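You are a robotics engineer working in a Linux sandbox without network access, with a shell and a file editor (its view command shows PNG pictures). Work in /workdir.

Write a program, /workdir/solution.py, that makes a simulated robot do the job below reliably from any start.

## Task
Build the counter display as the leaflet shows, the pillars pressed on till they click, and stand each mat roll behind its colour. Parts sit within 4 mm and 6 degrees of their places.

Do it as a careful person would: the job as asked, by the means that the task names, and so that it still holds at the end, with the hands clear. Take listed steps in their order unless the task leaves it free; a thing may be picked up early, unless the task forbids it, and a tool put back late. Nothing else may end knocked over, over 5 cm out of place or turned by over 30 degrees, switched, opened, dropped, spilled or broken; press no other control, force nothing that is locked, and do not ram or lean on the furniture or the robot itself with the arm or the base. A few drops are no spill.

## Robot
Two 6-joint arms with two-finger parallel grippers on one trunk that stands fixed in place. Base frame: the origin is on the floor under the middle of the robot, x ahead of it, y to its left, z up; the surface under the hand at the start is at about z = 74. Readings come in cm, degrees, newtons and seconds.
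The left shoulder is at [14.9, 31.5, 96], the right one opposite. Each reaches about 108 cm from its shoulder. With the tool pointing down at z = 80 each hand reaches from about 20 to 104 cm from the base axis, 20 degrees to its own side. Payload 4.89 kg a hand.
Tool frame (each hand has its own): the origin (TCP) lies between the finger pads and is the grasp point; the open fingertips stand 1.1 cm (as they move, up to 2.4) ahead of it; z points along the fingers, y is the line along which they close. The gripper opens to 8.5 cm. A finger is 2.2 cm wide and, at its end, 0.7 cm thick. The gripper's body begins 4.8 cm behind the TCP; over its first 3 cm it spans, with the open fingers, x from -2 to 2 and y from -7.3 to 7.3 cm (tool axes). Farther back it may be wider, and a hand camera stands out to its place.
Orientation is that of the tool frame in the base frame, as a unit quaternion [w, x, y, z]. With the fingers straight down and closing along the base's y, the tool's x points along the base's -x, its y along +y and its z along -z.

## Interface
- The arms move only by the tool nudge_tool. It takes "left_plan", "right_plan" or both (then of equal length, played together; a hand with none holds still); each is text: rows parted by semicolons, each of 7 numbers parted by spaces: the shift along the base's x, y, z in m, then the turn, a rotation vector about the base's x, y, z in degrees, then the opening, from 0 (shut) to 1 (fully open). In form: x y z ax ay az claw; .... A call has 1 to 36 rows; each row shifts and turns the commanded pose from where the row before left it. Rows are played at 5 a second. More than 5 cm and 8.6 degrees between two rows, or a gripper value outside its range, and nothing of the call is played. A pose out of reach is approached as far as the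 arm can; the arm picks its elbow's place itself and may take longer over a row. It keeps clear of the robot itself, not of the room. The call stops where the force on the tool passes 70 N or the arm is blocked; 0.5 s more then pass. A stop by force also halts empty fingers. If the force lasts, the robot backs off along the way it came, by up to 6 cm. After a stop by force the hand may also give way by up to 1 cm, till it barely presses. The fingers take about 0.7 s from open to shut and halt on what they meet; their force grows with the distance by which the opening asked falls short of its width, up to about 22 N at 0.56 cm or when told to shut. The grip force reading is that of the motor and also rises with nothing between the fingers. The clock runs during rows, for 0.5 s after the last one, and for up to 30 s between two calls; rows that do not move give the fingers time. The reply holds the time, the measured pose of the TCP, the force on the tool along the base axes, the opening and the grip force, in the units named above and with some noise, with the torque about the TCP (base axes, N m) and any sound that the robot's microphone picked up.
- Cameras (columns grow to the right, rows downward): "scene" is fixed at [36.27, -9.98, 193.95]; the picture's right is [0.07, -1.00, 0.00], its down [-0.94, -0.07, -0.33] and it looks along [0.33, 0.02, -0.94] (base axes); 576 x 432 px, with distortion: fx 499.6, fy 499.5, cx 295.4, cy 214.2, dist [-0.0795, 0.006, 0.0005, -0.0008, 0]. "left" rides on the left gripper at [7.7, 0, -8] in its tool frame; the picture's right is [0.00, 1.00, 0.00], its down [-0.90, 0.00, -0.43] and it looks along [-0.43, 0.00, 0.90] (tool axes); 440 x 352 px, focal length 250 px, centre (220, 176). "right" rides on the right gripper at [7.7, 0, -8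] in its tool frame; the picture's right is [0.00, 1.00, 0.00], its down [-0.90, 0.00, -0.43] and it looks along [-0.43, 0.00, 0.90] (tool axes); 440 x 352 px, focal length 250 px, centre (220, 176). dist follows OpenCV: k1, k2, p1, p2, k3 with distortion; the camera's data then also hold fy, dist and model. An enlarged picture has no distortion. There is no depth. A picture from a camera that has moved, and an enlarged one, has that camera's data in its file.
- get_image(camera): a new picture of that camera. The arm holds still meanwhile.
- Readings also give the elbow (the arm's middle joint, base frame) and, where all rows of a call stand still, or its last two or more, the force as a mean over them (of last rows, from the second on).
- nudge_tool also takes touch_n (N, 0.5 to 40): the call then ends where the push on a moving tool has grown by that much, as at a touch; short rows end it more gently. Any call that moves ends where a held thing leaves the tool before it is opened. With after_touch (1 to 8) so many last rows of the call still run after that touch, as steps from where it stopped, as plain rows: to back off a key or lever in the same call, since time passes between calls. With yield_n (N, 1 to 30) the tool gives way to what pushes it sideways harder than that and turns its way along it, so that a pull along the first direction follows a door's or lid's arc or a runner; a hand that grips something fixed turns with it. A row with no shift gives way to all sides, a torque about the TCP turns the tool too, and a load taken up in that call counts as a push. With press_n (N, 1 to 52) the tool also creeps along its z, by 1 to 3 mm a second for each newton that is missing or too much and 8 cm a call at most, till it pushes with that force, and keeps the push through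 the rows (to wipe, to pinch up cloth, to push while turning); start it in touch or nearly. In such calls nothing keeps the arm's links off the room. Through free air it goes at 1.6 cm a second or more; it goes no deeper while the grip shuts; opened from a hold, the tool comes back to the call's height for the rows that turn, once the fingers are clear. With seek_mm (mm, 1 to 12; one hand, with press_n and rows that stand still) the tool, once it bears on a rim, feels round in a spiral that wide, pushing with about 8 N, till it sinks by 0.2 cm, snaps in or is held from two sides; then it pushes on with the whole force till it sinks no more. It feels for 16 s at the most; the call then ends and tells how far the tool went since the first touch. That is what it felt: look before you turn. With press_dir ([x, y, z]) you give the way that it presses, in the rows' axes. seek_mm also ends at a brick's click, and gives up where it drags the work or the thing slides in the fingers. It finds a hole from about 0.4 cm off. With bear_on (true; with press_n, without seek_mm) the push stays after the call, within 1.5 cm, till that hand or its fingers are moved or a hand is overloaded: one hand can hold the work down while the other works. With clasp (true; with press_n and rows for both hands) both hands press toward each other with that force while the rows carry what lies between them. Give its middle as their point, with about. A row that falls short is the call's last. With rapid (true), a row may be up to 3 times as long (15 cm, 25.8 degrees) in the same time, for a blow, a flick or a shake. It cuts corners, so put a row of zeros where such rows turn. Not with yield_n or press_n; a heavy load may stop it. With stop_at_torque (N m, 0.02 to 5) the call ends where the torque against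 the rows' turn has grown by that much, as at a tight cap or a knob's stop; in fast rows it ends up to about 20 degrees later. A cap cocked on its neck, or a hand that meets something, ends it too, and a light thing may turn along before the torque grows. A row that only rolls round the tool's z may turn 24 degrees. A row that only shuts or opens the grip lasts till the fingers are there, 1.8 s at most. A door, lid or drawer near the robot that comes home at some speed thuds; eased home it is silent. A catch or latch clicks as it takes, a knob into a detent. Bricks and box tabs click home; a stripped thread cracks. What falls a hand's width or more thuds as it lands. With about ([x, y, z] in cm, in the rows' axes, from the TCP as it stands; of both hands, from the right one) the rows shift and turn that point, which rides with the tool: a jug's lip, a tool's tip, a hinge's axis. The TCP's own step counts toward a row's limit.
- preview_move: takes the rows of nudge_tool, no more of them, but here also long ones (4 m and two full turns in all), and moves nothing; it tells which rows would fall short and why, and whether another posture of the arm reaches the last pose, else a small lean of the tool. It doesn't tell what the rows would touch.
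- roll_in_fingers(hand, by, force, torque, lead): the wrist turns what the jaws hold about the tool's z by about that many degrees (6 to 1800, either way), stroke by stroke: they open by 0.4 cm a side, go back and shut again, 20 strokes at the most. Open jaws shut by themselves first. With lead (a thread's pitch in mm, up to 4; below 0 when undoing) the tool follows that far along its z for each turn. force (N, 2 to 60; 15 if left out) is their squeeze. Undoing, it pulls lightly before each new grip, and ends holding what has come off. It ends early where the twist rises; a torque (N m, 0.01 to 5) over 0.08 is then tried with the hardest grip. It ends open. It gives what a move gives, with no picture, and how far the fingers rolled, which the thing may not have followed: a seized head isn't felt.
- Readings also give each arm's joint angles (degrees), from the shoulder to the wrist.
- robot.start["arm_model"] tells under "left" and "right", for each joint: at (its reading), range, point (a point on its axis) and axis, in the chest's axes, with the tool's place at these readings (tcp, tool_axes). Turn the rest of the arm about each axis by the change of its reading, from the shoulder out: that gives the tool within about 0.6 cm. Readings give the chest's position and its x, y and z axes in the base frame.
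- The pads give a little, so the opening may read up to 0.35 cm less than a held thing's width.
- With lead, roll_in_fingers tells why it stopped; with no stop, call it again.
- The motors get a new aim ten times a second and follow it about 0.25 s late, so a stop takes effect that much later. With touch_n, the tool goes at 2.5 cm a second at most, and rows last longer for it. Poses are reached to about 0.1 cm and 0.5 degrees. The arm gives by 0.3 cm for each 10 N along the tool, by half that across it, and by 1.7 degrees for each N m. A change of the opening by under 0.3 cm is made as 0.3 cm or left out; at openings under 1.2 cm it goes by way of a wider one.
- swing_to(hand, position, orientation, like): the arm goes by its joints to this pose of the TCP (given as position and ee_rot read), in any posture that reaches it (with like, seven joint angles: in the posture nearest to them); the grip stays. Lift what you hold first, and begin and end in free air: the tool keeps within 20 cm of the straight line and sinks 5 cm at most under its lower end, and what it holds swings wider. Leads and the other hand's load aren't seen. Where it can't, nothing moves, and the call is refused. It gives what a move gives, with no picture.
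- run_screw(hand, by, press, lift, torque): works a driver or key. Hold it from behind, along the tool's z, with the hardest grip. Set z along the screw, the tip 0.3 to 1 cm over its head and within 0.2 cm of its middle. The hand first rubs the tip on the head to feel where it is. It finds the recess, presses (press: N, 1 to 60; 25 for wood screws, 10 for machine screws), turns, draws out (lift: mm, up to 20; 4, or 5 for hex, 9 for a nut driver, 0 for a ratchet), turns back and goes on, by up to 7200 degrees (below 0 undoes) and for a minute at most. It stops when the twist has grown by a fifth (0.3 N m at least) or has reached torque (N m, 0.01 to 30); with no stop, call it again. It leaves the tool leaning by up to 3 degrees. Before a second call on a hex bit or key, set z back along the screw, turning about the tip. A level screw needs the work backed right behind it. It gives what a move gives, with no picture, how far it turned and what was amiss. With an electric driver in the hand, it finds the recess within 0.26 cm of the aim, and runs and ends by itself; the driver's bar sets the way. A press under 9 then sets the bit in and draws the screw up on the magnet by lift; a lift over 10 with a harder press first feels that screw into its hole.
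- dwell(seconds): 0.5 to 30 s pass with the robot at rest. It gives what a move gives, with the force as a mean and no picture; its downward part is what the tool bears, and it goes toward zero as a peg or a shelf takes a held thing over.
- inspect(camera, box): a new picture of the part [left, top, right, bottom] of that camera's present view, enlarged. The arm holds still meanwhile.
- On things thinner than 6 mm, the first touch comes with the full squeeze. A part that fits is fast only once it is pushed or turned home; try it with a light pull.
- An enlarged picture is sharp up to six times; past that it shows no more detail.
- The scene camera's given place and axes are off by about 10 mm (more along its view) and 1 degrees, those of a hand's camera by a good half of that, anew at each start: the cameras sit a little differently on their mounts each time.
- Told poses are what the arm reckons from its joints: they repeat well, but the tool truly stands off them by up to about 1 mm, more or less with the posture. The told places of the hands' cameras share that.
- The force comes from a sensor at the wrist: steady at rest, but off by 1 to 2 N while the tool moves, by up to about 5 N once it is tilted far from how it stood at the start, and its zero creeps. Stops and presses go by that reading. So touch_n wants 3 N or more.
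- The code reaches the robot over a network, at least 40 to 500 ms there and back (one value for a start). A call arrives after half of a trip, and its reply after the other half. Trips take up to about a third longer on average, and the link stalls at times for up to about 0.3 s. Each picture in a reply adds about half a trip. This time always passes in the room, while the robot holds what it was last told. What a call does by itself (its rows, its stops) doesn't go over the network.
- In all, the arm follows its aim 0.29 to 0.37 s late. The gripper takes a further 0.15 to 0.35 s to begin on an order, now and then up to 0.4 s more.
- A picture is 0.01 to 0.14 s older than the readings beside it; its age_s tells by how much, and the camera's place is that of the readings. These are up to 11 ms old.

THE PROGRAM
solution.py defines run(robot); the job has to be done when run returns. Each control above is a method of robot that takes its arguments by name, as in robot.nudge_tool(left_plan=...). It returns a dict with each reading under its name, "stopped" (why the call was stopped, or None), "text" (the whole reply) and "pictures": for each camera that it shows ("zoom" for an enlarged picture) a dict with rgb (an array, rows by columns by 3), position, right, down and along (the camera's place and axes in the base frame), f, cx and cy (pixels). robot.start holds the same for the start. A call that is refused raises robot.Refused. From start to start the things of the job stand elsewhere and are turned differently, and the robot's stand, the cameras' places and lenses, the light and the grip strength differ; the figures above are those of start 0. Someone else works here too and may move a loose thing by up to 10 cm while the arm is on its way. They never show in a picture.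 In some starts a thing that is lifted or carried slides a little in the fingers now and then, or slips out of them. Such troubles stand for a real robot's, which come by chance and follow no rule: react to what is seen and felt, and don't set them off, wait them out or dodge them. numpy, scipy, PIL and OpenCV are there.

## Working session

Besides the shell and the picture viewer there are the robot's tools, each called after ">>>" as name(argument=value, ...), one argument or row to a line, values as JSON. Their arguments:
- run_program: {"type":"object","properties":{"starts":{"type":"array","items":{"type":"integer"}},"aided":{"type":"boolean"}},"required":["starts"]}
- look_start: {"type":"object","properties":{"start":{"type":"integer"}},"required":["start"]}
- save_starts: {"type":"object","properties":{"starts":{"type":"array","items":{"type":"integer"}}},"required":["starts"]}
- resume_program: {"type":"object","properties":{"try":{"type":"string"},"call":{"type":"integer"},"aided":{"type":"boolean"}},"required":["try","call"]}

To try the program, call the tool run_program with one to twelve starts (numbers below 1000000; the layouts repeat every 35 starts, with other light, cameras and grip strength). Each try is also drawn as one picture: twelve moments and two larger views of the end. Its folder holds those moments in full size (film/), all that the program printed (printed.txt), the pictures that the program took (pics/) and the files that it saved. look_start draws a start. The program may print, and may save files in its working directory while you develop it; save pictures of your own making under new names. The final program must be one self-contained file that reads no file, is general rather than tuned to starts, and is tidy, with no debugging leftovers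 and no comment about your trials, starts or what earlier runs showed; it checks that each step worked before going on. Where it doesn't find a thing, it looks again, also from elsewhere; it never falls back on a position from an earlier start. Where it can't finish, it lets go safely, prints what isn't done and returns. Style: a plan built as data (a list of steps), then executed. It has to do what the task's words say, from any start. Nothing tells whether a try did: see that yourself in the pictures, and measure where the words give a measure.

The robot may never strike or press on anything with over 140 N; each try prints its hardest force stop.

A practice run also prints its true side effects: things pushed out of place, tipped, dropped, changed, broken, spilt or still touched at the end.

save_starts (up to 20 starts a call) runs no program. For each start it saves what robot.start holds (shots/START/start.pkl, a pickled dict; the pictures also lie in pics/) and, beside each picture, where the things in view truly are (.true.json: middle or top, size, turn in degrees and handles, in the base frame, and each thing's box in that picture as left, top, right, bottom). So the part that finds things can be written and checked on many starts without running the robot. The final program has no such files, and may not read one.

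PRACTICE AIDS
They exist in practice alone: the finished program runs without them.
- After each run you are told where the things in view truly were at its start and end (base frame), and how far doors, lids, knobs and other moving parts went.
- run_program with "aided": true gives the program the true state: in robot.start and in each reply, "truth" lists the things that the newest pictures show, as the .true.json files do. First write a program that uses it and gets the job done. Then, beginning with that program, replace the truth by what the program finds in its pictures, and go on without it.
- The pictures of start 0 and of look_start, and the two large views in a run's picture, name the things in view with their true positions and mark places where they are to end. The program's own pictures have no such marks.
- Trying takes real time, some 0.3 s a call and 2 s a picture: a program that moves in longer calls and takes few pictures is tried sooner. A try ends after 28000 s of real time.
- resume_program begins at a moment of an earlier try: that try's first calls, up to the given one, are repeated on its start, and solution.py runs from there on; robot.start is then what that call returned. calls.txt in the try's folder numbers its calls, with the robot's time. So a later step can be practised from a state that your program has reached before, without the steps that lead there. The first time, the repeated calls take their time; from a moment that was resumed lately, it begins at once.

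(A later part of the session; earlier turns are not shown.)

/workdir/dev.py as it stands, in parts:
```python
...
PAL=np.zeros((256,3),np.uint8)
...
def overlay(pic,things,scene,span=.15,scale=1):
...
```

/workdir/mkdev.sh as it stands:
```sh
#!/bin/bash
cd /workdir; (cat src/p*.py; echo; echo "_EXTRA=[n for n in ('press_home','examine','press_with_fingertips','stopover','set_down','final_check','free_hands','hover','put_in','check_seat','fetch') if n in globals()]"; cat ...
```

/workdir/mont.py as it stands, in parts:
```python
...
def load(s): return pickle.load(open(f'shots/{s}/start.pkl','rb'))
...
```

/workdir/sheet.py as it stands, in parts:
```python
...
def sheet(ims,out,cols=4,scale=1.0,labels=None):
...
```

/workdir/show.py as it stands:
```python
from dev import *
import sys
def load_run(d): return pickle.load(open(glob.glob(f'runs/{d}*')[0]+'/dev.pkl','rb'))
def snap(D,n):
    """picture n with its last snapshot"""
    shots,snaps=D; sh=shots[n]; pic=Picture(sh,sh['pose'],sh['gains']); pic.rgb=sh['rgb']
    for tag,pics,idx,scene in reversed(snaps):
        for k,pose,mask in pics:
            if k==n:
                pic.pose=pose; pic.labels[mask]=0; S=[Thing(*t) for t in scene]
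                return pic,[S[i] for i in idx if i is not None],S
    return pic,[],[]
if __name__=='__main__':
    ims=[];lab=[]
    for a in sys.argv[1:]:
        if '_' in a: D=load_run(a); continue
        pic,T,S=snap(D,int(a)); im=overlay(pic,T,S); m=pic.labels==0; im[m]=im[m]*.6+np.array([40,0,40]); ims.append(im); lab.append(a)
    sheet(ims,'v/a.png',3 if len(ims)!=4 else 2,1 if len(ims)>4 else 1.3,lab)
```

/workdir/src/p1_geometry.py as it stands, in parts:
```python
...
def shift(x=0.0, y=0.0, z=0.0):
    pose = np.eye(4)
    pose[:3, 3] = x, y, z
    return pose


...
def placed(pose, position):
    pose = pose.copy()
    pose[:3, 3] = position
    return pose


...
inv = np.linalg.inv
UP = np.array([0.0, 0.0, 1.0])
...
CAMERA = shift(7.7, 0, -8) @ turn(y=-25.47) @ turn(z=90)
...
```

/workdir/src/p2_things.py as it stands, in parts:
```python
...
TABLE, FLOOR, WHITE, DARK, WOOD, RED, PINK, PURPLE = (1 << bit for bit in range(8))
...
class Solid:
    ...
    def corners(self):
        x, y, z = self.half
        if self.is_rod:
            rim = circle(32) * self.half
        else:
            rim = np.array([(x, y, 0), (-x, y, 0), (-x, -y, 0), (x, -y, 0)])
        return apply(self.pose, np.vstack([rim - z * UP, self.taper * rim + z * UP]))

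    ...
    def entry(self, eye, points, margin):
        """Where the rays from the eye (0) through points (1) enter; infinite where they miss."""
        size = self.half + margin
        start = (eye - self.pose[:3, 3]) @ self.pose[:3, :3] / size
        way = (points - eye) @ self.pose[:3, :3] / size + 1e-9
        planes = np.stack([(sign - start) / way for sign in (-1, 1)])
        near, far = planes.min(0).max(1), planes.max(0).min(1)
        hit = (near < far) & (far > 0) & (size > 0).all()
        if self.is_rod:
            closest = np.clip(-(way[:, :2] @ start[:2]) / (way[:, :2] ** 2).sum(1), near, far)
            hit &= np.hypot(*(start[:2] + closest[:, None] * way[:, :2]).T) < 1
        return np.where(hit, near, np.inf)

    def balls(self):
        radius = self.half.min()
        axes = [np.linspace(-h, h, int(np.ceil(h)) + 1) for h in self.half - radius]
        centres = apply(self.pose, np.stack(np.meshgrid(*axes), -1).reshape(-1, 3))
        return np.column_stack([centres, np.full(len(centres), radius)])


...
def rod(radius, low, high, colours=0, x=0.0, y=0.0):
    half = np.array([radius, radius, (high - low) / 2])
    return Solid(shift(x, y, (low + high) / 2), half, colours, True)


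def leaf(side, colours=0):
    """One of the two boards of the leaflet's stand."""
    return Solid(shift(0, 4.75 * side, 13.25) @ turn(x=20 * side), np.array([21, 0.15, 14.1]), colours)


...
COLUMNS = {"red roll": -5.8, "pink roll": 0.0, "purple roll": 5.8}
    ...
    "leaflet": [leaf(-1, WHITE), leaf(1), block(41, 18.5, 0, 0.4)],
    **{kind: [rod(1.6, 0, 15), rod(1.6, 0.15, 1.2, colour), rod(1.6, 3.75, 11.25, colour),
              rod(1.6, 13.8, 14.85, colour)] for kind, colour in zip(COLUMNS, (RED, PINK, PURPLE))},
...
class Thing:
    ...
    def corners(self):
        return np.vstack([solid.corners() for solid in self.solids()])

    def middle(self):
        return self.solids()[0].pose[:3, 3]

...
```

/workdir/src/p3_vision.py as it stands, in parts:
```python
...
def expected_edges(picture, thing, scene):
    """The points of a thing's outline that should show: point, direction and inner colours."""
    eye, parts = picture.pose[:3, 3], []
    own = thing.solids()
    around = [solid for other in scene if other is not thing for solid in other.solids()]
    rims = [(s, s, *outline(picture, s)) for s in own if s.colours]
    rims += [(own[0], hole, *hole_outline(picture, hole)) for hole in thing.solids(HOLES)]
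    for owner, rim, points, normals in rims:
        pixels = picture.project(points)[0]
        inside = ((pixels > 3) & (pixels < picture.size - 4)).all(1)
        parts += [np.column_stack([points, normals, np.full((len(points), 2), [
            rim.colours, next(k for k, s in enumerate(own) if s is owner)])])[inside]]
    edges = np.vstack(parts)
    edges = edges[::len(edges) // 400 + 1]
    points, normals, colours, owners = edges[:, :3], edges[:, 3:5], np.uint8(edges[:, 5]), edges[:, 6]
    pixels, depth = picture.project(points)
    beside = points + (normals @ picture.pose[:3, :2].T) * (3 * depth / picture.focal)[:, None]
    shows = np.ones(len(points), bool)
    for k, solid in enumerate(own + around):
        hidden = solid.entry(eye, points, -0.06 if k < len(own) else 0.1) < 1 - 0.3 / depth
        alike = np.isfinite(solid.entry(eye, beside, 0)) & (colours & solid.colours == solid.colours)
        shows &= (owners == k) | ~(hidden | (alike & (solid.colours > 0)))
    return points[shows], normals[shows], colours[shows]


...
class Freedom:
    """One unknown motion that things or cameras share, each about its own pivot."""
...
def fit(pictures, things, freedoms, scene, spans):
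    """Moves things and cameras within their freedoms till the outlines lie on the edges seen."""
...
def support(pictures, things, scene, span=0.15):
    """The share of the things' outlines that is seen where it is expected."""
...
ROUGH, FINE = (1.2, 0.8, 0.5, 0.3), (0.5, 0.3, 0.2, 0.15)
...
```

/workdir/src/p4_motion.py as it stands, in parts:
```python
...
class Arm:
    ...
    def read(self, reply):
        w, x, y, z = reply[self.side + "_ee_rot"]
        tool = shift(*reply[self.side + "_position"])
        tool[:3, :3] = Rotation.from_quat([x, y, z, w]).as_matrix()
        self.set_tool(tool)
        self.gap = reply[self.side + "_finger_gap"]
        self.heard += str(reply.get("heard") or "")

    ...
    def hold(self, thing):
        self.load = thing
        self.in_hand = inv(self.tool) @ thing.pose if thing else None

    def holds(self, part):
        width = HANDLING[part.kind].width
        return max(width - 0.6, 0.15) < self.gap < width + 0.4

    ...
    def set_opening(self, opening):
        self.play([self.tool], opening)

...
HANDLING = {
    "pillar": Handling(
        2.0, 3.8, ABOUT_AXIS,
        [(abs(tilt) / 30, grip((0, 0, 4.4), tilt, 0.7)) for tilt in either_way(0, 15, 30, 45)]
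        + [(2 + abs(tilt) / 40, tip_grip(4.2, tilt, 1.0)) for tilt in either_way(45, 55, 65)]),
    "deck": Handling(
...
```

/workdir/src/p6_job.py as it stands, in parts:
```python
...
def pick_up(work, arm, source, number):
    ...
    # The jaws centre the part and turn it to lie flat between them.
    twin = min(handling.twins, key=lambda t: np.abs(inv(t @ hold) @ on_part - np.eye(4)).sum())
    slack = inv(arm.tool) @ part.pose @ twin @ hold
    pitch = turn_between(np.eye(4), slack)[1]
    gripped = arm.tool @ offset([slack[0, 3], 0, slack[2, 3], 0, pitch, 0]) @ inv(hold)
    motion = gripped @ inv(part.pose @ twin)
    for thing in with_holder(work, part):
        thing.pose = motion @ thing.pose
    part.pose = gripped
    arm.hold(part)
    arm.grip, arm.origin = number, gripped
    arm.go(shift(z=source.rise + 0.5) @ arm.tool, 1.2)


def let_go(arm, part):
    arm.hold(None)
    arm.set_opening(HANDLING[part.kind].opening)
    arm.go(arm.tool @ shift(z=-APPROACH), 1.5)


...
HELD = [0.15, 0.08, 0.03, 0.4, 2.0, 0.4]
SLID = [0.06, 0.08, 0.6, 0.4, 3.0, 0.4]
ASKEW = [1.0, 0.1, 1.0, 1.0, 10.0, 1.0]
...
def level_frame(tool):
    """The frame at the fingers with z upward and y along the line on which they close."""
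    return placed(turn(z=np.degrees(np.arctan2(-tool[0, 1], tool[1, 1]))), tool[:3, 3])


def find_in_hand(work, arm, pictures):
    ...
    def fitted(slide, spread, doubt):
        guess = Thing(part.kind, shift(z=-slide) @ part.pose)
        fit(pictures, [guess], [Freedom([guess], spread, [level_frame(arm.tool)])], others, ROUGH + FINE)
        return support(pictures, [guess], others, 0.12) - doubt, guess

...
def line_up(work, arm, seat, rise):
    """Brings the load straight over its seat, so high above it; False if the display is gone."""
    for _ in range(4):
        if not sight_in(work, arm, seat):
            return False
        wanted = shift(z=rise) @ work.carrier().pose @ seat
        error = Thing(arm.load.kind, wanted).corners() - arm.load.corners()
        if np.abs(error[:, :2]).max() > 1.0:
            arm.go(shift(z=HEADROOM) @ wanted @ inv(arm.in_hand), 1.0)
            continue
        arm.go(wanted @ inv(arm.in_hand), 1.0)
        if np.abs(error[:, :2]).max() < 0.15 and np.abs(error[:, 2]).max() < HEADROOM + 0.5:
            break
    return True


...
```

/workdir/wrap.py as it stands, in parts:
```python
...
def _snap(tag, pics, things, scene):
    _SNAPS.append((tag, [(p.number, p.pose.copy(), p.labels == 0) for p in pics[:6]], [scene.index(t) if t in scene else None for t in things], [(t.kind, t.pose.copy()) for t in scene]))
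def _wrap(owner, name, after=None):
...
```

View /workdir/v/a.png

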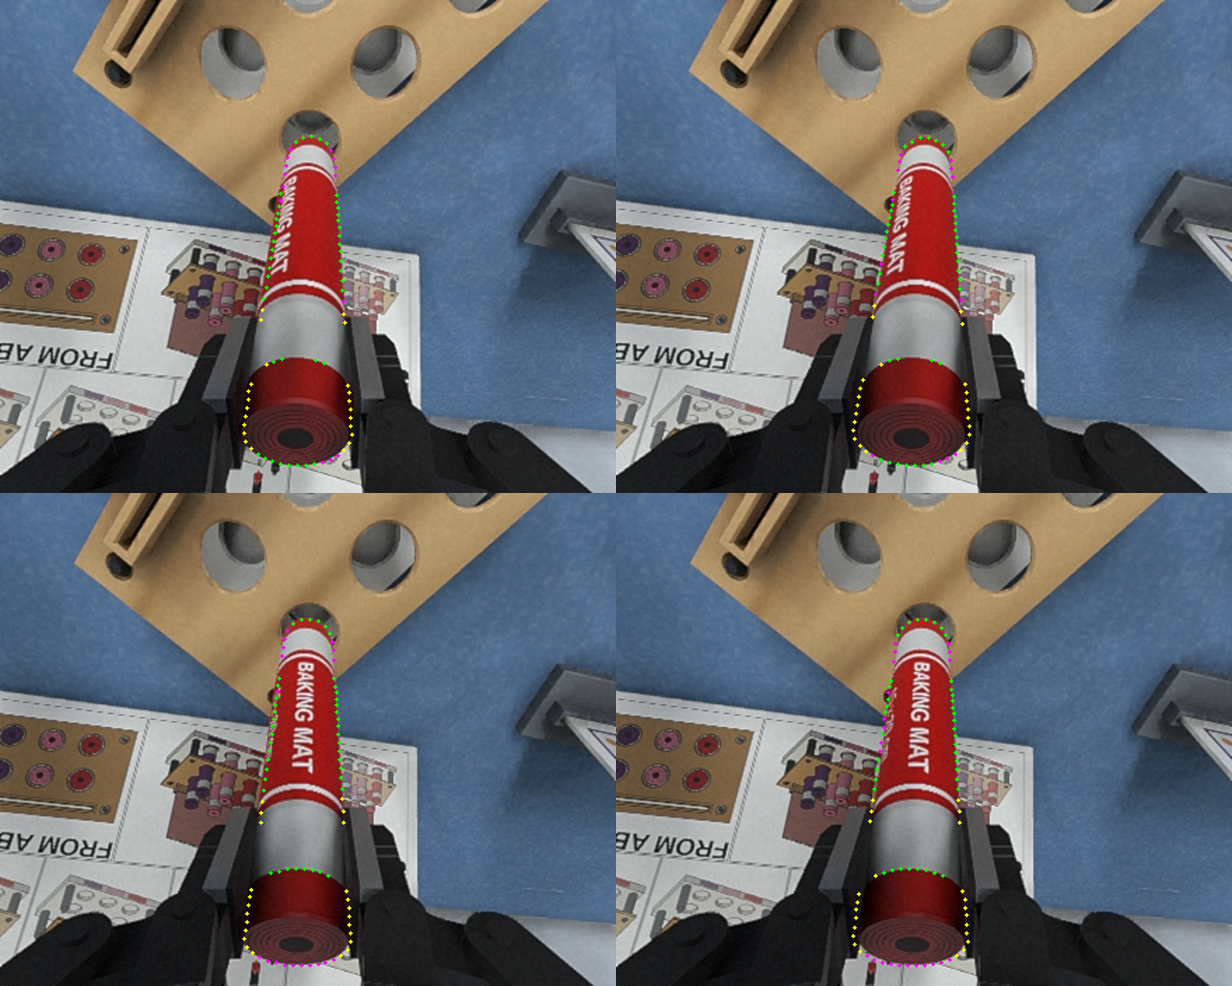

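```bash
cd /workdir && python3 - <<'E'
p='src/p6_job.py'; s=open(p).read()
s=s.replace("""    part.pose = gripped
    arm.hold(part)
""","""    part.pose = gripped
    part.squeeze = arm.gap / handling.width if part.kind in COLUMNS else 1.0
    arm.hold(part)
""")
s=s.replace("""    arm.hold(None)
    arm.set_opening(HANDLING""","""    arm.hold(None)
    part.squeeze = 1.0
    arm.set_opening(HANDLING""")
s=s.replace("guess = Thing(part.kind, shift(z=-slide) @ part.pose)","guess = replace(part, pose=shift(z=-slide) @ part.pose)")
open(p,'w').write(s)
p='src/p4_motion.py'; s=open(p).read()
s=s.replace("return max(width - 0.6, 0.15) < self.gap < width + 0.4","return min(0.7 * width, 5 * width - 1.88) < self.gap < width + 0.4")
s=s.replace("return min(0.7 * width, 5 * width - 1.88) < self.gap < width + 0.4","return 0.8 * width - 0.2 < self.gap < width + 0.4")
open(p,'w').write(s)
p='wrap.py'; s=open(p).read()
s=s.replace("[(t.kind, t.pose.copy()) for t in scene]","[(t.kind, t.pose.copy(), t.squeeze) for t in scene]")
open(p,'w').write(s)
E
./mkdev.sh
```

```text
(no output)
```

>>> run_program(
  starts=[0,6],
  aided=true,
)

```text
start 0: the program ran to its end; ended at 1147 s after 658 calls; force stops 0; side effects: none; picture: runs/016_start0/film.png
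truly, at the start (base frame, cm): display base middle [83.1, -6.9, 75.5], turned 144.0 degrees; mat roll middle [73.5, 18.1, 82.1], turned 25.0 degrees; mat roll middle [65.4, 16.7, 82.1], turned 75.0 degrees; header card middle [96.4, 25.0, 83.1], turned -93.0 degrees; mat roll middle [72.1, 26.2, 82.1], turned -125.0 degrees; mat roll middle [70.2, 13.3, 82.1], turned 125.0 degrees; hole deck middle [87.0, -38.2, 75.3], turned 133.0 degrees; mat roll middle [76.9, 22.8, 82.1], turned -75.0 degrees; mat roll middle [68.8, 21.4, 82.1], turned -25.0 degrees; pillar middle [64.3, -16.5, 75.0], turned 0.0 degrees; pillar middle [64.4, -20.5, 77.5], turned -96.0 degrees; pillar middle [67.8, -29.6, 75.0], turned 140.0 degrees; pillar middle [60.7, -27.8, 77.5], turned -93.0 degrees
truly, at the end (base frame, cm): display base middle [83.0, -6.9, 75.5], turned 144.0 degrees; mat roll middle [86.6, -11.5, 82.7], turned 21.0 degrees; mat roll middle [90.0, -6.8, 82.7], turned 60.0 degrees; header card middle [96.4, 25.0, 83.1], turned -93.0 degrees; mat roll middle [82.0, -8.2, 82.7], turned -41.0 degrees; mat roll middle [85.4, -3.4, 82.7], turned 117.0 degrees; hole deck middle [83.0, -6.8, 83.3], turned 144.0 degrees; mat roll middle [82.6, 8.7, 75.6], turned 98.0 degrees; mat roll middle [72.3, 27.6, 78.8], turned -52.0 degrees; pillar middle [77.9, 3.8, 79.6], turned -156.0 degrees; pillar middle [88.1, -17.6, 79.6], turned -104.0 degrees; pillar middle [71.2, -5.4, 79.6], turned 40.0 degrees
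the front purple roll: the purple roll does not go in
the front purple roll: the purple roll is not where it was
the front purple roll: the purple roll does not go in
the front purple roll: the purple roll does not go in
the front purple roll: no grip serves for the purple roll
gave up on the front purple roll
Not done: the front purple roll, the back purple roll, the header card in its slot

start 6: the program ran to its end; ended at 933 s after 481 calls; force stops 0; side effects: none; picture: runs/016_start6/film.png
truly, at the start (base frame, cm): display base middle [77.9, -10.8, 75.5], turned -168.0 degrees; mat roll middle [78.0, 11.0, 82.1], turned 35.0 degrees; mat roll middle [70.3, 8.2, 82.1], turned 85.0 degrees; header card middle [93.6, 23.4, 83.1], turned -101.0 degrees; mat roll middle [75.1, 18.7, 82.1], turned -115.0 degrees; mat roll middle [75.6, 5.8, 82.1], turned 135.0 degrees; hole deck middle [81.7, -45.1, 75.3], turned -74.0 degrees; mat roll middle [80.4, 16.3, 82.1], turned -65.0 degrees; mat roll middle [72.7, 13.4, 82.1], turned -15.0 degrees; pillar middle [62.5, -26.0, 77.5], turned -106.0 degrees; pillar middle [79.1, -25.0, 77.5], turned -78.0 degrees; pillar middle [74.7, -26.6, 77.5], turned -94.0 degrees; pillar middle [62.2, -32.1, 77.5], turned -124.0 degrees; roll holder middle [75.4, 12.2, 75.6], turned -115.0 degrees; card holder middle [93.6, 23.4, 75.7], turned -101.0 degrees
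truly, at the end (base frame, cm): display base middle [78.0, -10.8, 75.5], turned -168.0 degrees; mat roll middle [79.5, 2.2, 83.0], turned 22.0 degrees; mat roll middle [76.7, 10.2, 78.8], turned 93.0 degrees; header card middle [93.6, 23.4, 83.1], turned -101.0 degrees; mat roll middle [75.1, 18.7, 82.1], turned -115.0 degrees; mat roll middle [75.2, 4.7, 82.2], turned 137.0 degrees; hole deck middle [78.0, -10.8, 83.3], turned -168.0 degrees; mat roll middle [80.4, 16.3, 82.1], turned -65.0 degrees; mat roll middle [72.7, 13.4, 82.1], turned -15.0 degrees; pillar middle [66.6, -7.3, 79.6], turned -97.0 degrees; pillar middle [87.0, -3.1, 79.6], turned -69.0 degrees; pillar middle [89.3, -14.3, 79.6], turned -82.0 degrees; pillar middle [68.9, -18.5, 79.6], turned -113.0 degrees
the back red roll: the red roll does not go in
the back red roll: the red roll is not where it was
the back red roll: the red roll is not where it was
the back red roll: the red roll does not go in
the back red roll: no red roll is to be seen
gave up on the back red roll
Not done: the back red roll, the back pink roll, the front red roll, the back purple roll, the front pink roll, the front purple roll, the header card in its slot
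```

```bash
cd /workdir; grep -n -A200 "STEP the .* roll" runs/016_start0/log.txt | cut -c1-230 | head -90
```

```text
52: 282.0 #121 STEP the front red roll
53- 288.0 #122   PICK red roll right grip 8 tilt 15 at [65.43 16.79 74.60] cost 0.1
54- 291.3 #124    settle red roll True pic 37 moved [.04 -.07 0] sup 0.84 err [.07 .02 0] tilt 0.0/0
55- 295.7 #126    . r 5 None   p [65.28, 16.7, 88.37] F [0.2, 0.2, 0.7] gap 4.75
56- 305.9 #131   sight True pic 38 inhand [.03 -.01 .03] [.06 .06 -.08] sup 0.68 carrier [-.02 -.01] 0.24 sup 0.96 err [.05 .01 -.03] tilt 0.5/0 | err [-.06 -.01 0] yaw 0.1
57- 308.2 #133   sight True pic 39 inhand [-.02 0 .01] [-.02 -.06 -.07] sup 0.73 carrier [.03 0] -0.09 sup 0.96 err [.07 -.02 -.02] tilt 0.3/0 | err [-.03 -.01 0] yaw 0.1
58- 310.1 #135   sight True pic 40 inhand [0 0 0] [-.01 .02 .04] sup 0.73 carrier [0 -.01] 0.06 sup 0.96 err [.12 -.03 .02] tilt 0.2/0 | err [-.03 -.02 0] yaw 0.1
59- 312.0 #137   sight True pic 41 inhand [0 0 0] [-.03 .04 -.05] sup 0.74 carrier [-.03 0] -0.01 sup 0.96 err [.10 -.04 -.08] tilt 0.3/0 | err [-.06 -.03 0] yaw 0.1
60- 318.7 #139   . r 6    p [89.86, -6.85, 89.03] F [0.6, 0.2, 2.0] gap 2.77
61- 322.3 #142   CHECK pic 42 off [.07 .07 -.36] [.27 1.09 .04] sup 0.78 carrier 0.96 err [.25 .03 -.37] tilt 1.1/0
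62: 322.3 #142 STEP the back red roll
63- 322.3 #142   PICK red roll right grip 9 tilt 15 at [73.42 18.15 74.60] cost 0.1
64- 326.3 #144    settle red roll True pic 43 moved [0 -.13 0] sup 0.83 err [-.08 -.08 0] tilt 0.0/0
65- 330.7 #146    . r 5 None   p [73.07, 17.92, 89.71] F [-0.4, -0.3, 0.7] gap 4.71
66- 340.2 #151   sight True pic 44 inhand [-.14 -.03 .11] [-.19 .15 .01] sup 0.72 carrier [.05 0] 0.20 sup 0.96 err [.03 -.03 -.04] tilt 0.4/0 | err [-.06 -.03 0] yaw 0.3
67- 342.5 #153   sight True pic 45 inhand [-.05 0 .04] [.03 .20 .05] sup 0.73 carrier [.02 -.03] -0.12 sup 0.96 err [.10 -.02 -.10] tilt 0.2/0 | err [-.04 -.06 0] yaw 0.1
68- 344.4 #155   sight True pic 46 inhand [-.01 0 .01] [-.01 .06 .06] sup 0.71 carrier [-.01 .01] 0.10 sup 0.95 err [.12 .04 -.13] tilt 0.3/0 | err [-.05 -.05 0] yaw 0.2
69- 346.2 #157   sight True pic 47 inhand [-.01 0 0] [.03 .02 .04] sup 0.71 carrier [0 -.01] 0.01 sup 0.96 err [.13 .03 -.14] tilt 0.3/0 | err [-.05 -.06 0] yaw 0.2
70- 353.1 #159   . r 6    p [86.09, -11.64, 90.26] F [0.1, 0.0, 1.8] gap 2.77
71- 356.7 #162   CHECK pic 48 off [-.02 0 -.39] [-.04 1.30 .15] sup 0.75 carrier 0.94 err [.22 .02 -.39] tilt 1.3/0
72: 356.7 #162 STEP the front pink roll
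73- 362.7 #163   PICK pink roll left grip 8 tilt 15 at [70.19 13.35 74.60] cost 0.0
74- 367.4 #165    settle pink roll True pic 49 moved [.01 0 0] sup 0.89 err [0 .05 0] tilt 0.0/0
75- 372.0 #167    . l 5 None   p [69.98, 13.4, 88.35] F [-0.7, -0.5, 1.0] gap 4.67
76- 381.3 #172   sight True pic 50 inhand [-.05 -.02 .01] [-.22 .11 -.01] sup 0.83 carrier [.11 -.03] 0.01 sup 0.95 err [.08 -.03 .03] tilt 0.6/1 | err [.03 -.03 0] yaw 0.1
77- 383.6 #174   sight True pic 51 inhand [.01 .01 0] [-.01 -.01 -.06] sup 0.85 carrier [0 .01] -0.03 sup 0.93 err [.01 -.08 .03] tilt 0.0/0 | err [.03 -.02 0] yaw 0.1
78- 385.4 #176   sight True pic 52 inhand [0 0 0] [-.01 -.01 -.06] sup 0.85 carrier [-.01 0] 0.01 sup 0.93 err [0 -.07 .02] tilt 0.0/0 | err [.02 -.02 0] yaw 0.1
79- 387.3 #178   sight True pic 53 inhand [0 0 0] [-.02 .03 -.05] sup 0.83 carrier [-.01 -.02] -0.07 sup 0.93 err [.05 -.09 .02] tilt 0.5/0 | err [.01 -.04 0] yaw 0.0
80- 393.9 #180   . l 6    p [85.31, -3.38, 89.01] F [-0.9, -0.4, 1.3] gap 2.74
81- 397.5 #183   CHECK pic 54 off [-.18 -.01 -.18] [-.05 1.65 0] sup 0.82 carrier 0.95 err [.10 -.07 -.18] tilt 1.7/0
82: 397.5 #183 STEP the back pink roll
83- 397.5 #183   PICK pink roll left grip 8 tilt 15 at [72.13 26.12 74.60] cost 0.2
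84- 402.4 #185    settle pink roll True pic 55 moved [.01 0 0] sup 0.88 err [.04 -.08 0] tilt 0.0/0
85- 406.6 #187    . l 5 None   p [72.08, 26.3, 88.36] F [-0.7, 0.0, 0.9] gap 4.71
86- 418.4 #192   sight True pic 56 inhand [-.05 0 .04] [.01 .19 .02] sup 0.86 carrier [.07 .03] 0.04 sup 0.96 err [.14 .06 .05] tilt 0.5/0 | err [.07 -.02 0] yaw 0.1
87- 420.7 #194   sight True pic 57 inhand [-.01 -.01 .02] [-.09 .02 .09] sup 0.80 carrier [-.02 0] 0.02 sup 0.94 err [.12 .01 -.02] tilt 0.4/0 | err [.05 -.02 0] yaw 0.1
88- 422.6 #196   sight True pic 58 inhand [0 .02 0] [.15 .02 -.01] sup 0.83 carrier [.01 -.01] -0.00 sup 0.96 err [.13 .06 -.03] tilt 0.3/0 | err [.06 -.03 0] yaw 0.1
89- 424.4 #198   sight True pic 59 inhand [0 -.02 0] [-.13 -.02 .11] sup 0.80 carrier [.01 0] 0.02 sup 0.97 err [.13 .01 .03] tilt 0.4/0 | err [.07 -.03 0] yaw 0.1
90- 431.1 #200   . l 6    p [81.77, -8.22, 89.06] F [-0.3, -0.1, 1.2] gap 2.77
91- 434.7 #203   CHECK pic 60 off [.16 -.16 -.14] [-.46 -.11 .01] sup 0.78 carrier 0.94 err [.25 .01 -.14] tilt 0.5/0
92: 434.7 #203 STEP the front purple roll
93- 434.7 #203   PICK purple roll left grip 6 tilt 0 at [68.79 21.44 74.60] cost 0.0
94- 438.9 #205    settle purple roll True pic 61 moved [-.04 -.01 0] sup 0.58 err [-.06 .03 0] tilt 0.0/0
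95- 444.1 #207    . l 5 None   p [68.76, 21.44, 88.49] F [-1.0, 0.1, 0.4] gap 4.71
96- 452.3 #212   sight True pic 62 inhand [-.05 -.03 .04] [-.15 -.19 -.01] sup 0.62 carrier [-.02 -.03] -0.07 sup 0.93 err [.01 -.05 -.07] tilt 0.3/0 | err [0 -.05 0] yaw 0.0
97- 454.7 #214   sight True pic 63 inhand [.76 -.03 -.53] [-.14 -7.26 .23] sup 0.77 carrier [.02 .01] 0.00 sup 0.92 err [.07 -.11 .60] tilt 7.6/0 | err [.03 -.04 0] yaw 0.0
98- 456.7 #216   sight True pic 64 inhand [0 .01 0] [.08 .03 .04] sup 0.76 carrier [-.04 .01] -0.02 sup 0.92 err [.10 -.11 .60] tilt 3.2/4 | err [-.01 -.02 0] yaw 0.0
99- 458.4 #218   sight True pic 65 inhand [.01 0 -.01] [-.10 .03 0] sup 0.74 carrier [-.03 0] 0.02 sup 0.91 err [.12 -.11 .55] tilt 2.8/5 | err [-.04 -.02 0] yaw 0.0
100- 461.9 #220   . l 6    p [81.07, -0.14, 96.34] F [-0.9, 0.5, 0.9] gap 2.74
101- 463.0 #222   sight True pic 66 inhand [0 0 0] [.04 .05 .02] sup 0.75 carrier [.01 0] 0.02 sup 0.88 err [.18 -.10 .58] tilt 1.5/6 | err [-.02 -.02 0] yaw 0.1
102- 464.7 #224   sight True pic 67 inhand [0 0 0] [-.07 .03 -.01] sup 0.75 carrier [0 -.03] -0.00 sup 0.86 err [.07 -.14 .57] tilt 1.3/6 | err [-.03 -.05 0] yaw 0.0
103- 466.4 #226   sight True pic 68 inhand [0 0 0] [-.04 -.01 -.01] sup 0.77 carrier [0 0] 0.03 sup 0.88 err [.07 -.13 .57] tilt 1.3/6 | err [-.03 -.05 0] yaw 0.1
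104- 468.0 #228   sight True pic 69 inhand [0 0 0] [-.02 .02 -.01] sup 0.79 carrier [0 0] -0.01 sup 0.88 err [.07 -.13 .57] tilt 1.3/6 | err [-.03 -.05 0] yaw 0.1
105- 471.0 #230   . l 6    p [80.95, 0.06, 96.38] F [-0.8, 0.1, 0.9] gap 2.74
106- 472.1 #232   sight True pic 70 inhand [0 0 0] [.02 .08 .01] sup 0.80 carrier [.02 .03] -0.03 sup 0.89 err [.15 -.10 .52] tilt 1.3/6 | err [-.01 -.02 0] yaw 0.0
107- 473.8 #234   sight True pic 71 inhand [0 0 0] [-.08 .05 -.02] sup 0.79 carrier [0 -.01] -0.02 sup 0.86 err [.15 -.11 .52] tilt 1.2/6 | err [-.01 -.03 0] yaw 0.0
108- 475.5 #236   sight True pic 72 inhand [0 -.01 0] [-.08 .02 -.01] sup 0.77 carrier [0 0] -0.01 sup 0.88 err [.15 -.11 .52] tilt 1.2/6 | err [-.02 -.03 0] yaw 0.0
109- 477.2 #238   sight True pic 73 inhand [0 0 0] [-.09 -.01 -.03] sup 0.79 carrier [-.01 0] 0.06 sup 0.88 err [.16 -.04 .57] tilt 0.9/7 | err [-.03 -.04 0] yaw 0.1
110- 481.3 #241   . l 6    p [80.88, 0.07, 96.39] F [-0.7, 0.2, 0.8] gap 2.74
111- 482.4 #243   sight True pic 74 inhand [0 0 0] [.02 .07 -.01] sup 0.75 carrier [-.02 0] -0.02 sup 0.90 err [.13 -.03 .61] tilt 0.8/7 | err [-.05 -.03 0] yaw 0.0
112- 484.0 #245   sight True pic 75 inhand [.01 0 0] [.09 -.02 -.01] sup 0.82 carrier [0 0] -0.04 sup 0.92 err [.12 -.03 .60] tilt 0.8/7 | err [-.05 -.04 0] yaw 0.0
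113- 485.7 #247   sight True pic 76 inhand [0 .01 0] [.08 -.02 0] sup 0.82 carrier [.03 .03] 0.03 sup 0.91 err [.14 -.11 .57] tilt 0.9/7 | err [-.02 -.01 0] yaw 0.0
114- 487.3 #249   sight True pic 77 inhand [0 0 0] [.01 -.01 -.01] sup 0.82 carrier [0 0] 0.01 sup 0.91 err [.14 -.01 .57] tilt 0.9/7 | err [-.02 0 0] yaw 0.0
115- 491.5 #252   . l 6    p [80.93, 0.07, 96.37] F [-0.4, 0.1, 2.0] gap 2.74
116- 492.6 #254   sight True pic 78 inhand [0 0 0] [-.05 .02 -.02] sup 0.76 carrier [0 -.03] -0.02 sup 0.89 err [.13 -.03 .56] tilt 0.8/7 | err [-.02 -.03 0] yaw 0.0
117- 494.3 #256   sight True pic 79 inhand [0 0 0] [-.09 .04 -.02] sup 0.79 carrier [0 0] -0.00 sup 0.90 err [.13 -.03 .57] tilt 0.8/7 | err [-.02 -.03 0] yaw 0.0
118- 495.9 #258   sight True pic 80 inhand [0 0 0] [.03 0 0] sup 0.82 carrier [.01 -.01] 0.03 sup 0.91 err [.13 -.05 .55] tilt 0.8/7 | err [-.02 -.04 0] yaw 0.0
119- 497.6 #260   sight True pic 81 inhand [.01 .01 0] [.03 -.03 0] sup 0.82 carrier [.01 0] 0.00 sup 0.89 err [.13 -.04 .55] tilt 0.8/7 | err [-.01 -.04 0] yaw 0.1
120- 501.7 #263   . l 6    p [80.97, 0.08, 96.38] F [-0.6, 0.0, 1.6] gap 2.74
121- 502.8 #265   sight True pic 82 inhand [0 0 0] [.05 0 .01] sup 0.79 carrier [0 0] -0.01 sup 0.89 err [.14 -.11 .52] tilt 0.9/7 | err [-.01 -.04 0] yaw 0.0
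122- 504.4 #267   sight True pic 83 inhand [-.01 -.01 0] [-.10 .04 -.01] sup 0.81 carrier [0 0] -0.04 sup 0.89 err [.14 -.12 .51] tilt 0.9/7 | err [-.01 -.04 0] yaw 0.0
123- 506.1 #269   sight True pic 84 inhand [.01 .01 0] [.15 -.07 0] sup 0.83 carrier [-.01 0] 0.02 sup 0.90 err [.12 -.11 .59] tilt 1.0/7 | err [-.02 -.04 0] yaw 0.0
124- 507.8 #271   sight True pic 85 inhand [0 0 0] [.02 0 0] sup 0.83 carrier [-.01 -.02] -0.05 sup 0.90 err [.11 -.11 .60] tilt 1.0/7 | err [-.03 -.05 0] yaw -0.0
125- 512.0 #274   . l 6    p [80.81, 0.07, 96.36] F [-0.5, 0.2, 0.4] gap 2.74
126- 513.0 #276   sight True pic 86 inhand [-.01 -.01 0] [-.11 .37 -.01] sup 0.75 carrier [0 .03] 0.09 sup 0.91 err [.17 -.11 .60] tilt 0.5/7 | err [-.03 -.02 0] yaw 0.1
127- 515.0 #278   sight True pic 87 inhand [0 -.01 0] [-.08 .03 .02] sup 0.80 carrier [-.01 .01] 0.02 sup 0.90 err [.14 -.09 .55] tilt 0.6/7 | err [-.04 -.01 0] yaw 0.1
128- 516.6 #280   sight True pic 88 inhand [0 0 0] [.03 -.03 .01] sup 0.80 carrier [.01 0] -0.03 sup 0.91 err [.15 -.09 .57] tilt 0.6/7 | err [-.03 -.01 0] yaw 0.1
129- 518.3 #282   sight True pic 89 inhand [0 -.01 0] [-.06 .02 .02] sup 0.76 carrier [.01 -.02] -0.06 sup 0.90 err [.16 -.10 .55] tilt 0.6/7 | err [-.02 -.03 0] yaw -0.0
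130- 522.5 #285   . l 6    p [80.95, 0.08, 96.37] F [-0.3, 0.0, 1.6] gap 2.74
131- 523.6 #287   sight True pic 90 inhand [0 0 0] [-.07 .14 0] sup 0.76 carrier [-.01 .02] 0.06 sup 0.91 err [.08 -.09 .61] tilt 0.7/7 | err [-.04 -.01 0] yaw 0.1
132- 525.2 #289   sight True pic 91 inhand [0 .01 0] [.08 -.04 0] sup 0.79 carrier [0 -.01] -0.00 sup 0.90 err [.09 -.10 .61] tilt 0.8/7 | err [-.04 -.02 0] yaw 0.1
133- 526.9 #291   sight True pic 92 inhand [0 .01 0] [.17 -.04 .02] sup 0.77 carrier [.02 0] -0.02 sup 0.91 err [.12 -.08 .54] tilt 0.6/7 | err [-.02 -.02 0] yaw 0.0
134- 528.7 #293   sight True pic 93 inhand [0 .01 0] [.07 -.02 .02] sup 0.74 carrier [-.01 -.01] -0.02 sup 0.91 err [.12 -.08 .54] tilt 0.6/7 | err [-.02 -.03 0] yaw 0.0
135- 533.1 #296   . l 6    p [80.94, -0.03, 96.35] F [-0.8, 0.0, 0.6] gap 2.74
136- 534.2 #298   sight True pic 94 inhand [0 -.01 0] [-.21 .33 -.02] sup 0.79 carrier [-.01 -.03] 0.01 sup 0.90 err [.09 -.07 .60] tilt 0.3/7 | err [-.03 -.05 0] yaw 0.0
137- 536.2 #300   sight True pic 95 inhand [0 0 0] [.06 -.02 0] sup 0.79 carrier [0 .03] 0.03 sup 0.88 err [.14 -.05 .54] tilt 0.6/7 | err [-.03 -.02 0] yaw 0.1
138- 537.9 #302   sight True pic 96 inhand [0 -.01 0] [-.06 .02 -.01] sup 0.79 carrier [-.02 0] 0.01 sup 0.87 err [.13 -.08 .51] tilt 0.5/7 | err [-.05 -.02 0] yaw 0.1
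139- 539.5 #304   sight True pic 97 inhand [0 0 0] [.06 -.02 .01] sup 0.77 carrier [.01 .02] -0.03 sup 0.88 err [.13 -.08 .51] tilt 0.5/7 | err [-.04 0 0] yaw 0.0
140- 543.6 #307   . l 6    p [81.12, 0.03, 96.33] F [-0.6, 0.0, 0.8] gap 2.74
141- 544.7 #309   sight True pic 98 inhand [0 0 0] [.01 .04 0] sup 0.75 carrier [.02 -.03] 0.00 sup 0.87 err [.18 -.07 .61] tilt 0.6/7 | err [-.02 -.04 0] yaw 0.0
```

```bash
cd /workdir && cat > t15.py <<'E'
from show import *
import sys
ims=[];lab=[]
for a in sys.argv[1:]:
    if '_' in a: D=load_run(a); continue
    pic,T,S=snap(D,int(a)); im=overlay(pic,T,S); ims+= [im, PAL[pic.labels]]; lab+=[a,'']
sheet(ims,'v/a.png',4 if len(ims)>4 else 2,1 if len(ims)>4 else 1.4,lab)
E
python3 t15.py 016_start0 61 62; grep -n -A14 "STEP the .* roll" runs/016_start6/log.txt | cut -c1-200 | head -12
```

```text
49: 260.7 #120 STEP the back red roll
50- 266.9 #121   PICK red roll right grip 6 tilt 0 at [70.34 8.13 74.60] cost 0.1
51- 270.0 #123    settle red roll True pic 37 moved [-.14 .06 0] sup 0.79 err [-.11 -.01 0] tilt 0.0/0
52- 274.8 #125    . r 5 None   p [70.17, 8.22, 88.34] F [-0.1, 0.3, 0.3] gap 4.73
53- 283.9 #130   sight True pic 38 inhand [.05 -.07 .01] [-.04 -.64 -.01] sup 0.51 carrier [.06 -.02] 0.17 sup 0.96 err [-.06 -.04 -.04] tilt 0.7/0 | err [-.01 .02 0] yaw -0.2
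54- 286.2 #132   sight True pic 39 inhand [-.13 .05 .15] [-.72 -4.96 .05] sup 0.85 carrier [.01 .01] -0.01 sup 0.95 err [.64 .28 -.17] tilt 4.7/1 | err [-.01 .03 0] yaw -0.2
55- 288.4 #134   sight True pic 40 inhand [0 0 0] [-.14 -.02 -.01] sup 0.81 carrier [0 .01] -0.03 sup 0.92 err [.64 .22 -.21] tilt 0.6/6 | err [0 .04 0] yaw -0.2
56- 290.7 #136   sight True pic 41 inhand [0 0 .01] [.04 -.04 0] sup 0.86 carrier [-.01 -.02] -0.03 sup 0.91 err [.63 .22 -.18] tilt 0.3/5 | err [-.01 .02 0] yaw -0.2
57- 294.2 #138   . r 6    p [83.93, -11.04, 96.39] F [0.3, -0.1, 1.7] gap 2.64
58- 295.6 #140   sight True pic 42 inhand [-.01 0 .01] [.09 .12 -.01] sup 0.79 carrier [.01 -.01] -0.01 sup 0.91 err [.59 .21 -.22] tilt 0.4/6 | err [-.01 .01 0] yaw -0.3
59- 297.3 #142   sight True pic 43 inhand [-.01 0 .01] [.05 .05 -.02] sup 0.84 carrier [-.02 0] 0.07 sup 0.93 err [.58 .27 -.26] tilt 0.4/6 | err [-.03 .02 0] yaw -0.2
60- 299.1 #144   sight True pic 44 inhand [-.01 0 .01] [-.14 -.01 -.01] sup 0.82 carrier [0 0] -0.02 sup 0.92 err [.62 .25 -.26] tilt 0.1/5 | err [-.03 .02 0] yaw -0.2
```

View /workdir/v/a.png

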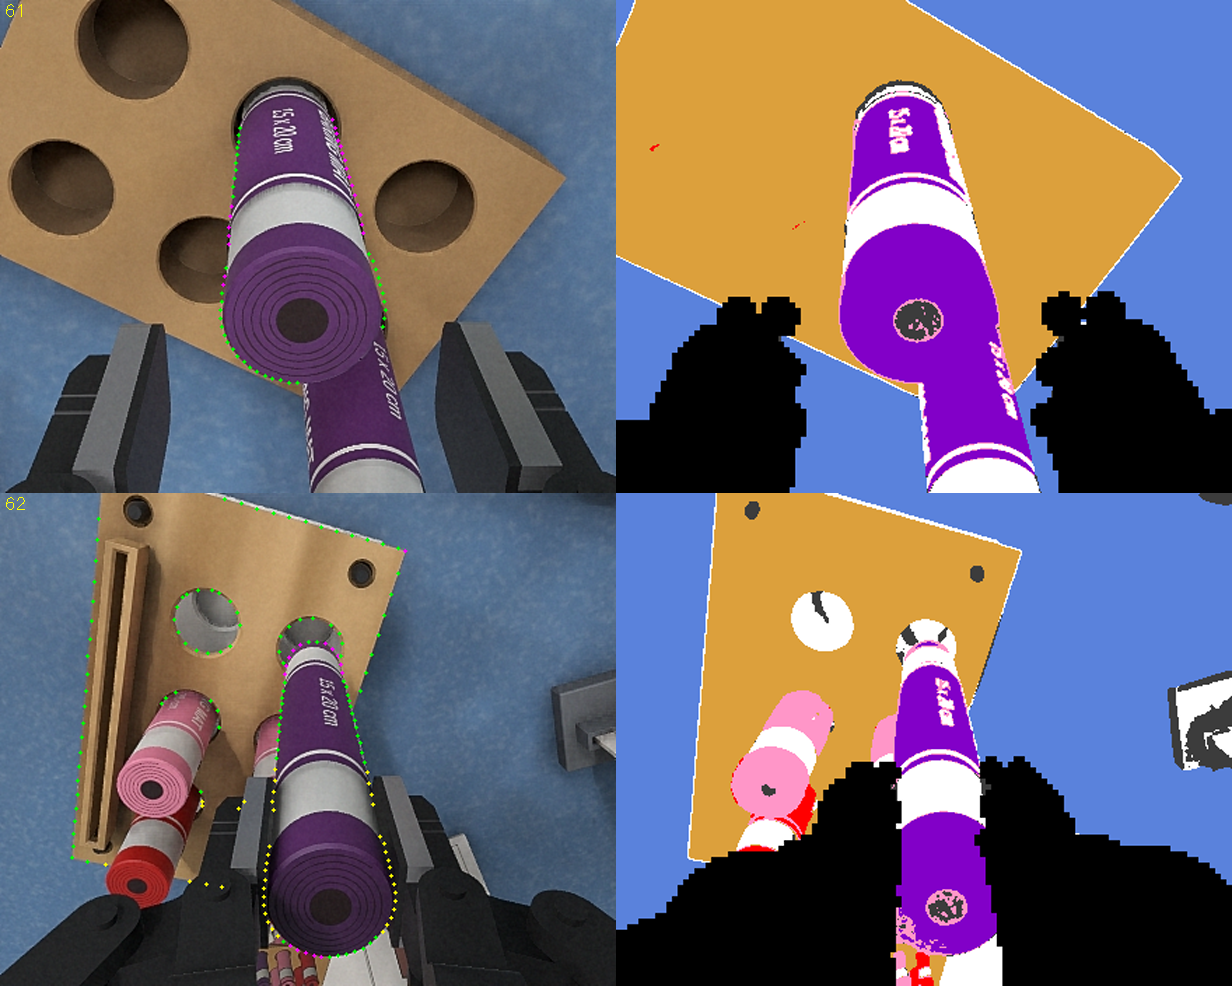

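```bash
cd /workdir && python3 - <<'E'
p='src/p2_things.py'; s=open(p).read()
old=s[s.index("        size = self.half + margin"):s.index("    def balls(self):")]
new='''        size = np.maximum(self.half + margin, 1e-4)
        start = (eye - self.pose[:3, 3]) @ self.pose[:3, :3] / size
        way = (points - eye) @ self.pose[:3, :3] / size + 1e-9
        planes = np.stack([(sign - start) / way for sign in (-1, 1)])
        near, far = planes.min(0).max(1), planes.max(0).min(1)
        if self.is_rod:
            square = (way[:, :2] ** 2).sum(1)
            closest = -(way[:, :2] @ start[:2]) / square
            miss = ((start[:2] + closest[:, None] * way[:, :2]) ** 2).sum(1)
            chord = np.sqrt(np.maximum(1 - miss, 0) / square)
            near, far = np.maximum(near, closest - chord), np.minimum(far, closest + chord)
        return np.where((near < far) & (far > 0), near, np.inf)

'''
s=s.replace(old,new)
old=s[s.index("    **{kind: [rod(1.6, 0, 15)"):s.index("}\nHOLES")]
new='''    **{kind: roll(colour) for kind, colour in zip(COLUMNS, (RED, PINK, PURPLE))},
'''
s=s.replace(old,new)
s=s.replace('''def leaf(side''','''def roll(colour):
    """A mat roll: its ends and its label have its colour, the bands between them are white."""
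    ends = (0.15, 1.2, 3.75, 11.25, 13.8, 14.85)
    bands = zip(ends, ends[1:], (colour, WHITE, colour, WHITE, colour))
    return [rod(1.6, 0, 15)] + [rod(1.6, *band) for band in bands]


def leaf(side''')
s=s.replace("def roll(colour)","def mat_roll(colour)").replace("kind: roll(colour)","kind: mat_roll(colour)")
open(p,'w').write(s)
p='src/p3_vision.py'; s=open(p).read()
old=s[s.index("    shows = np.ones(len(points), bool)\n    for k, solid in enumerate(own + around)"):s.index("    return points[shows], normals[shows], colours[shows]")]
new='''    solids = own + around
    others = owners != np.arange(len(solids))[:, None]
    margins = [-0.06] * len(own) + [0.1] * len(around)
    hidden = np.array([s.entry(eye, points, m) for s, m in zip(solids, margins)]) < 1 - 0.3 / depth
    behind = np.where(others, [s.entry(eye, beside, 0 if s.colours else -0.03) for s in solids], np.inf)
    backdrop = np.array([s.colours for s in solids])[behind.argmin(0)] * np.isfinite(behind.min(0))
    shows = ~(hidden & others).any(0) & ((backdrop == 0) | (colours & backdrop != backdrop))
'''
s=s.replace(old,new); open(p,'w').write(s)
p='src/p6_job.py'; s=open(p).read()
s=s.replace("error = Thing(arm.load.kind, wanted).corners()","error = replace(arm.load, pose=wanted).corners()")
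open(p,'w').write(s)
E
cat > t14.py <<'E'
from show import *
def tr(sh,name,near): return min((t for t in sh['truth'] if t['name']==name),key=lambda t:np.linalg.norm(np.array(t['centre'])-near))
ims=[]
for run,ns in (('016_start0',(38,39,44,45,50,51,56,57,62,63)),('016_start6',(38,39))):
  D=load_run(run)
  for n in ns:
    pic,T,S=snap(D,n); p=T[0]; q=tr(D[0][n],'mat roll',p.middle()); tool=pic.pose@inv(CAMERA)
    P0=placed(level_frame(tool),np.array(q['centre'])-7.5*UP); O=[t for t in S if t is not p]; o=[]
    for slide,spread in ((0,SLID),(0,HELD),(1,SLID),(2,SLID),(-1.5,SLID),(.5,ASKEW)):
        g=replace(p,pose=shift(z=-slide)@P0)
        fit([pic],[g],[Freedom([g],spread,[level_frame(tool)])],O,ROUGH+FINE)
        o.append(f'{support([pic],[g],O,.12):.2f} {(inv(P0)@g.pose)[[0,2],3]}')
        if spread is HELD and n in (38,62,44): ims.append(overlay(pic,[g],O))
    print(n,p.kind[:4],q['tilt'],*o)
sheet(ims,'v/a.png',2,1.4,['']*4)
E
python3 t14.py
```

```text
38 red  0 0.63 [-0.01 -0.01] 0.63 [-0.01 -0.02] 0.63 [-0.01 -0.01] 0.57 [ 0.92 -2.45] 0.63 [-0.02 -0.01] 0.63 [-0.01 -0.04]
39 red  0 0.63 [ 0.09 -0.02] 0.63 [ 0.09 -0.01] 0.63 [ 0.1  -0.02] 0.47 [ 1.44 -2.56] 0.46 [-0.72  1.95] 0.64 [ 0.1  -0.03]
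44 red  0 0.66 [-0.02 -0.04] 0.65 [-0.03 -0.03] 0.66 [-0.02 -0.04] 0.50 [ 0.94 -2.59] 0.67 [-0.03 -0.04] 0.65 [-0.02 -0.07]
45 red  0 0.66 [ 0.08 -0.08] 0.69 [ 0.07 -0.04] 0.66 [ 0.08 -0.08] 0.42 [ 1.57 -2.71] 0.66 [ 0.08 -0.07] 0.66 [ 0.09 -0.11]
50 pink 1 0.72 [0.12 0.04] 0.72 [0.13 0.02] 0.72 [0.12 0.04] 0.57 [ 1.25 -2.5 ] 0.73 [0.11 0.05] 0.72 [0.13 0.03]
51 pink 0 0.73 [0.05 0.04] 0.71 [0.06 0.02] 0.74 [0.05 0.03] 0.54 [ 1.23 -2.47] 0.73 [0.05 0.04] 0.73 [0.05 0.03]
56 pink 0 0.75 [0.09 0.11] 0.73 [0.11 0.03] 0.75 [0.09 0.11] 0.48 [ 1.08 -2.32] 0.76 [0.09 0.11] 0.72 [0.1  0.05]
57 pink 0 0.70 [ 0.12 -0.  ] 0.70 [ 0.13 -0.01] 0.71 [ 0.12 -0.  ] 0.41 [ 1.31 -2.5 ] 0.71 [0.12 0.  ] 0.68 [ 0.13 -0.02]
62 purp 0 0.62 [ 0.05 -0.14] 0.60 [ 0.03 -0.03] 0.62 [ 0.06 -0.14] 0.50 [ 0.76 -2.63] 0.62 [ 0.05 -0.14] 0.64 [ 0.06 -0.17]
63 purp 0 0.63 [ 0.1  -0.06] 0.62 [ 0.09 -0.03] 0.62 [ 0.1  -0.06] 0.47 [ 1.19 -2.58] 0.62 [ 0.1  -0.06] 0.61 [ 0.11 -0.1 ]
38 red  0 0.59 [ 0.09 -0.25] 0.61 [ 0.02 -0.01] 0.60 [ 0.09 -0.25] 0.37 [ 0.86 -2.82] 0.60 [ 0.08 -0.26] 0.65 [ 0.11 -0.38]
39 red  1 0.55 [-0.01 -0.  ] 0.55 [-0.01 -0.01] 0.53 [ 0.01 -0.01] 0.39 [ 1.17 -2.61] 0.53 [-0.01 -0.  ] 0.63 [ 0.06 -0.35]
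```

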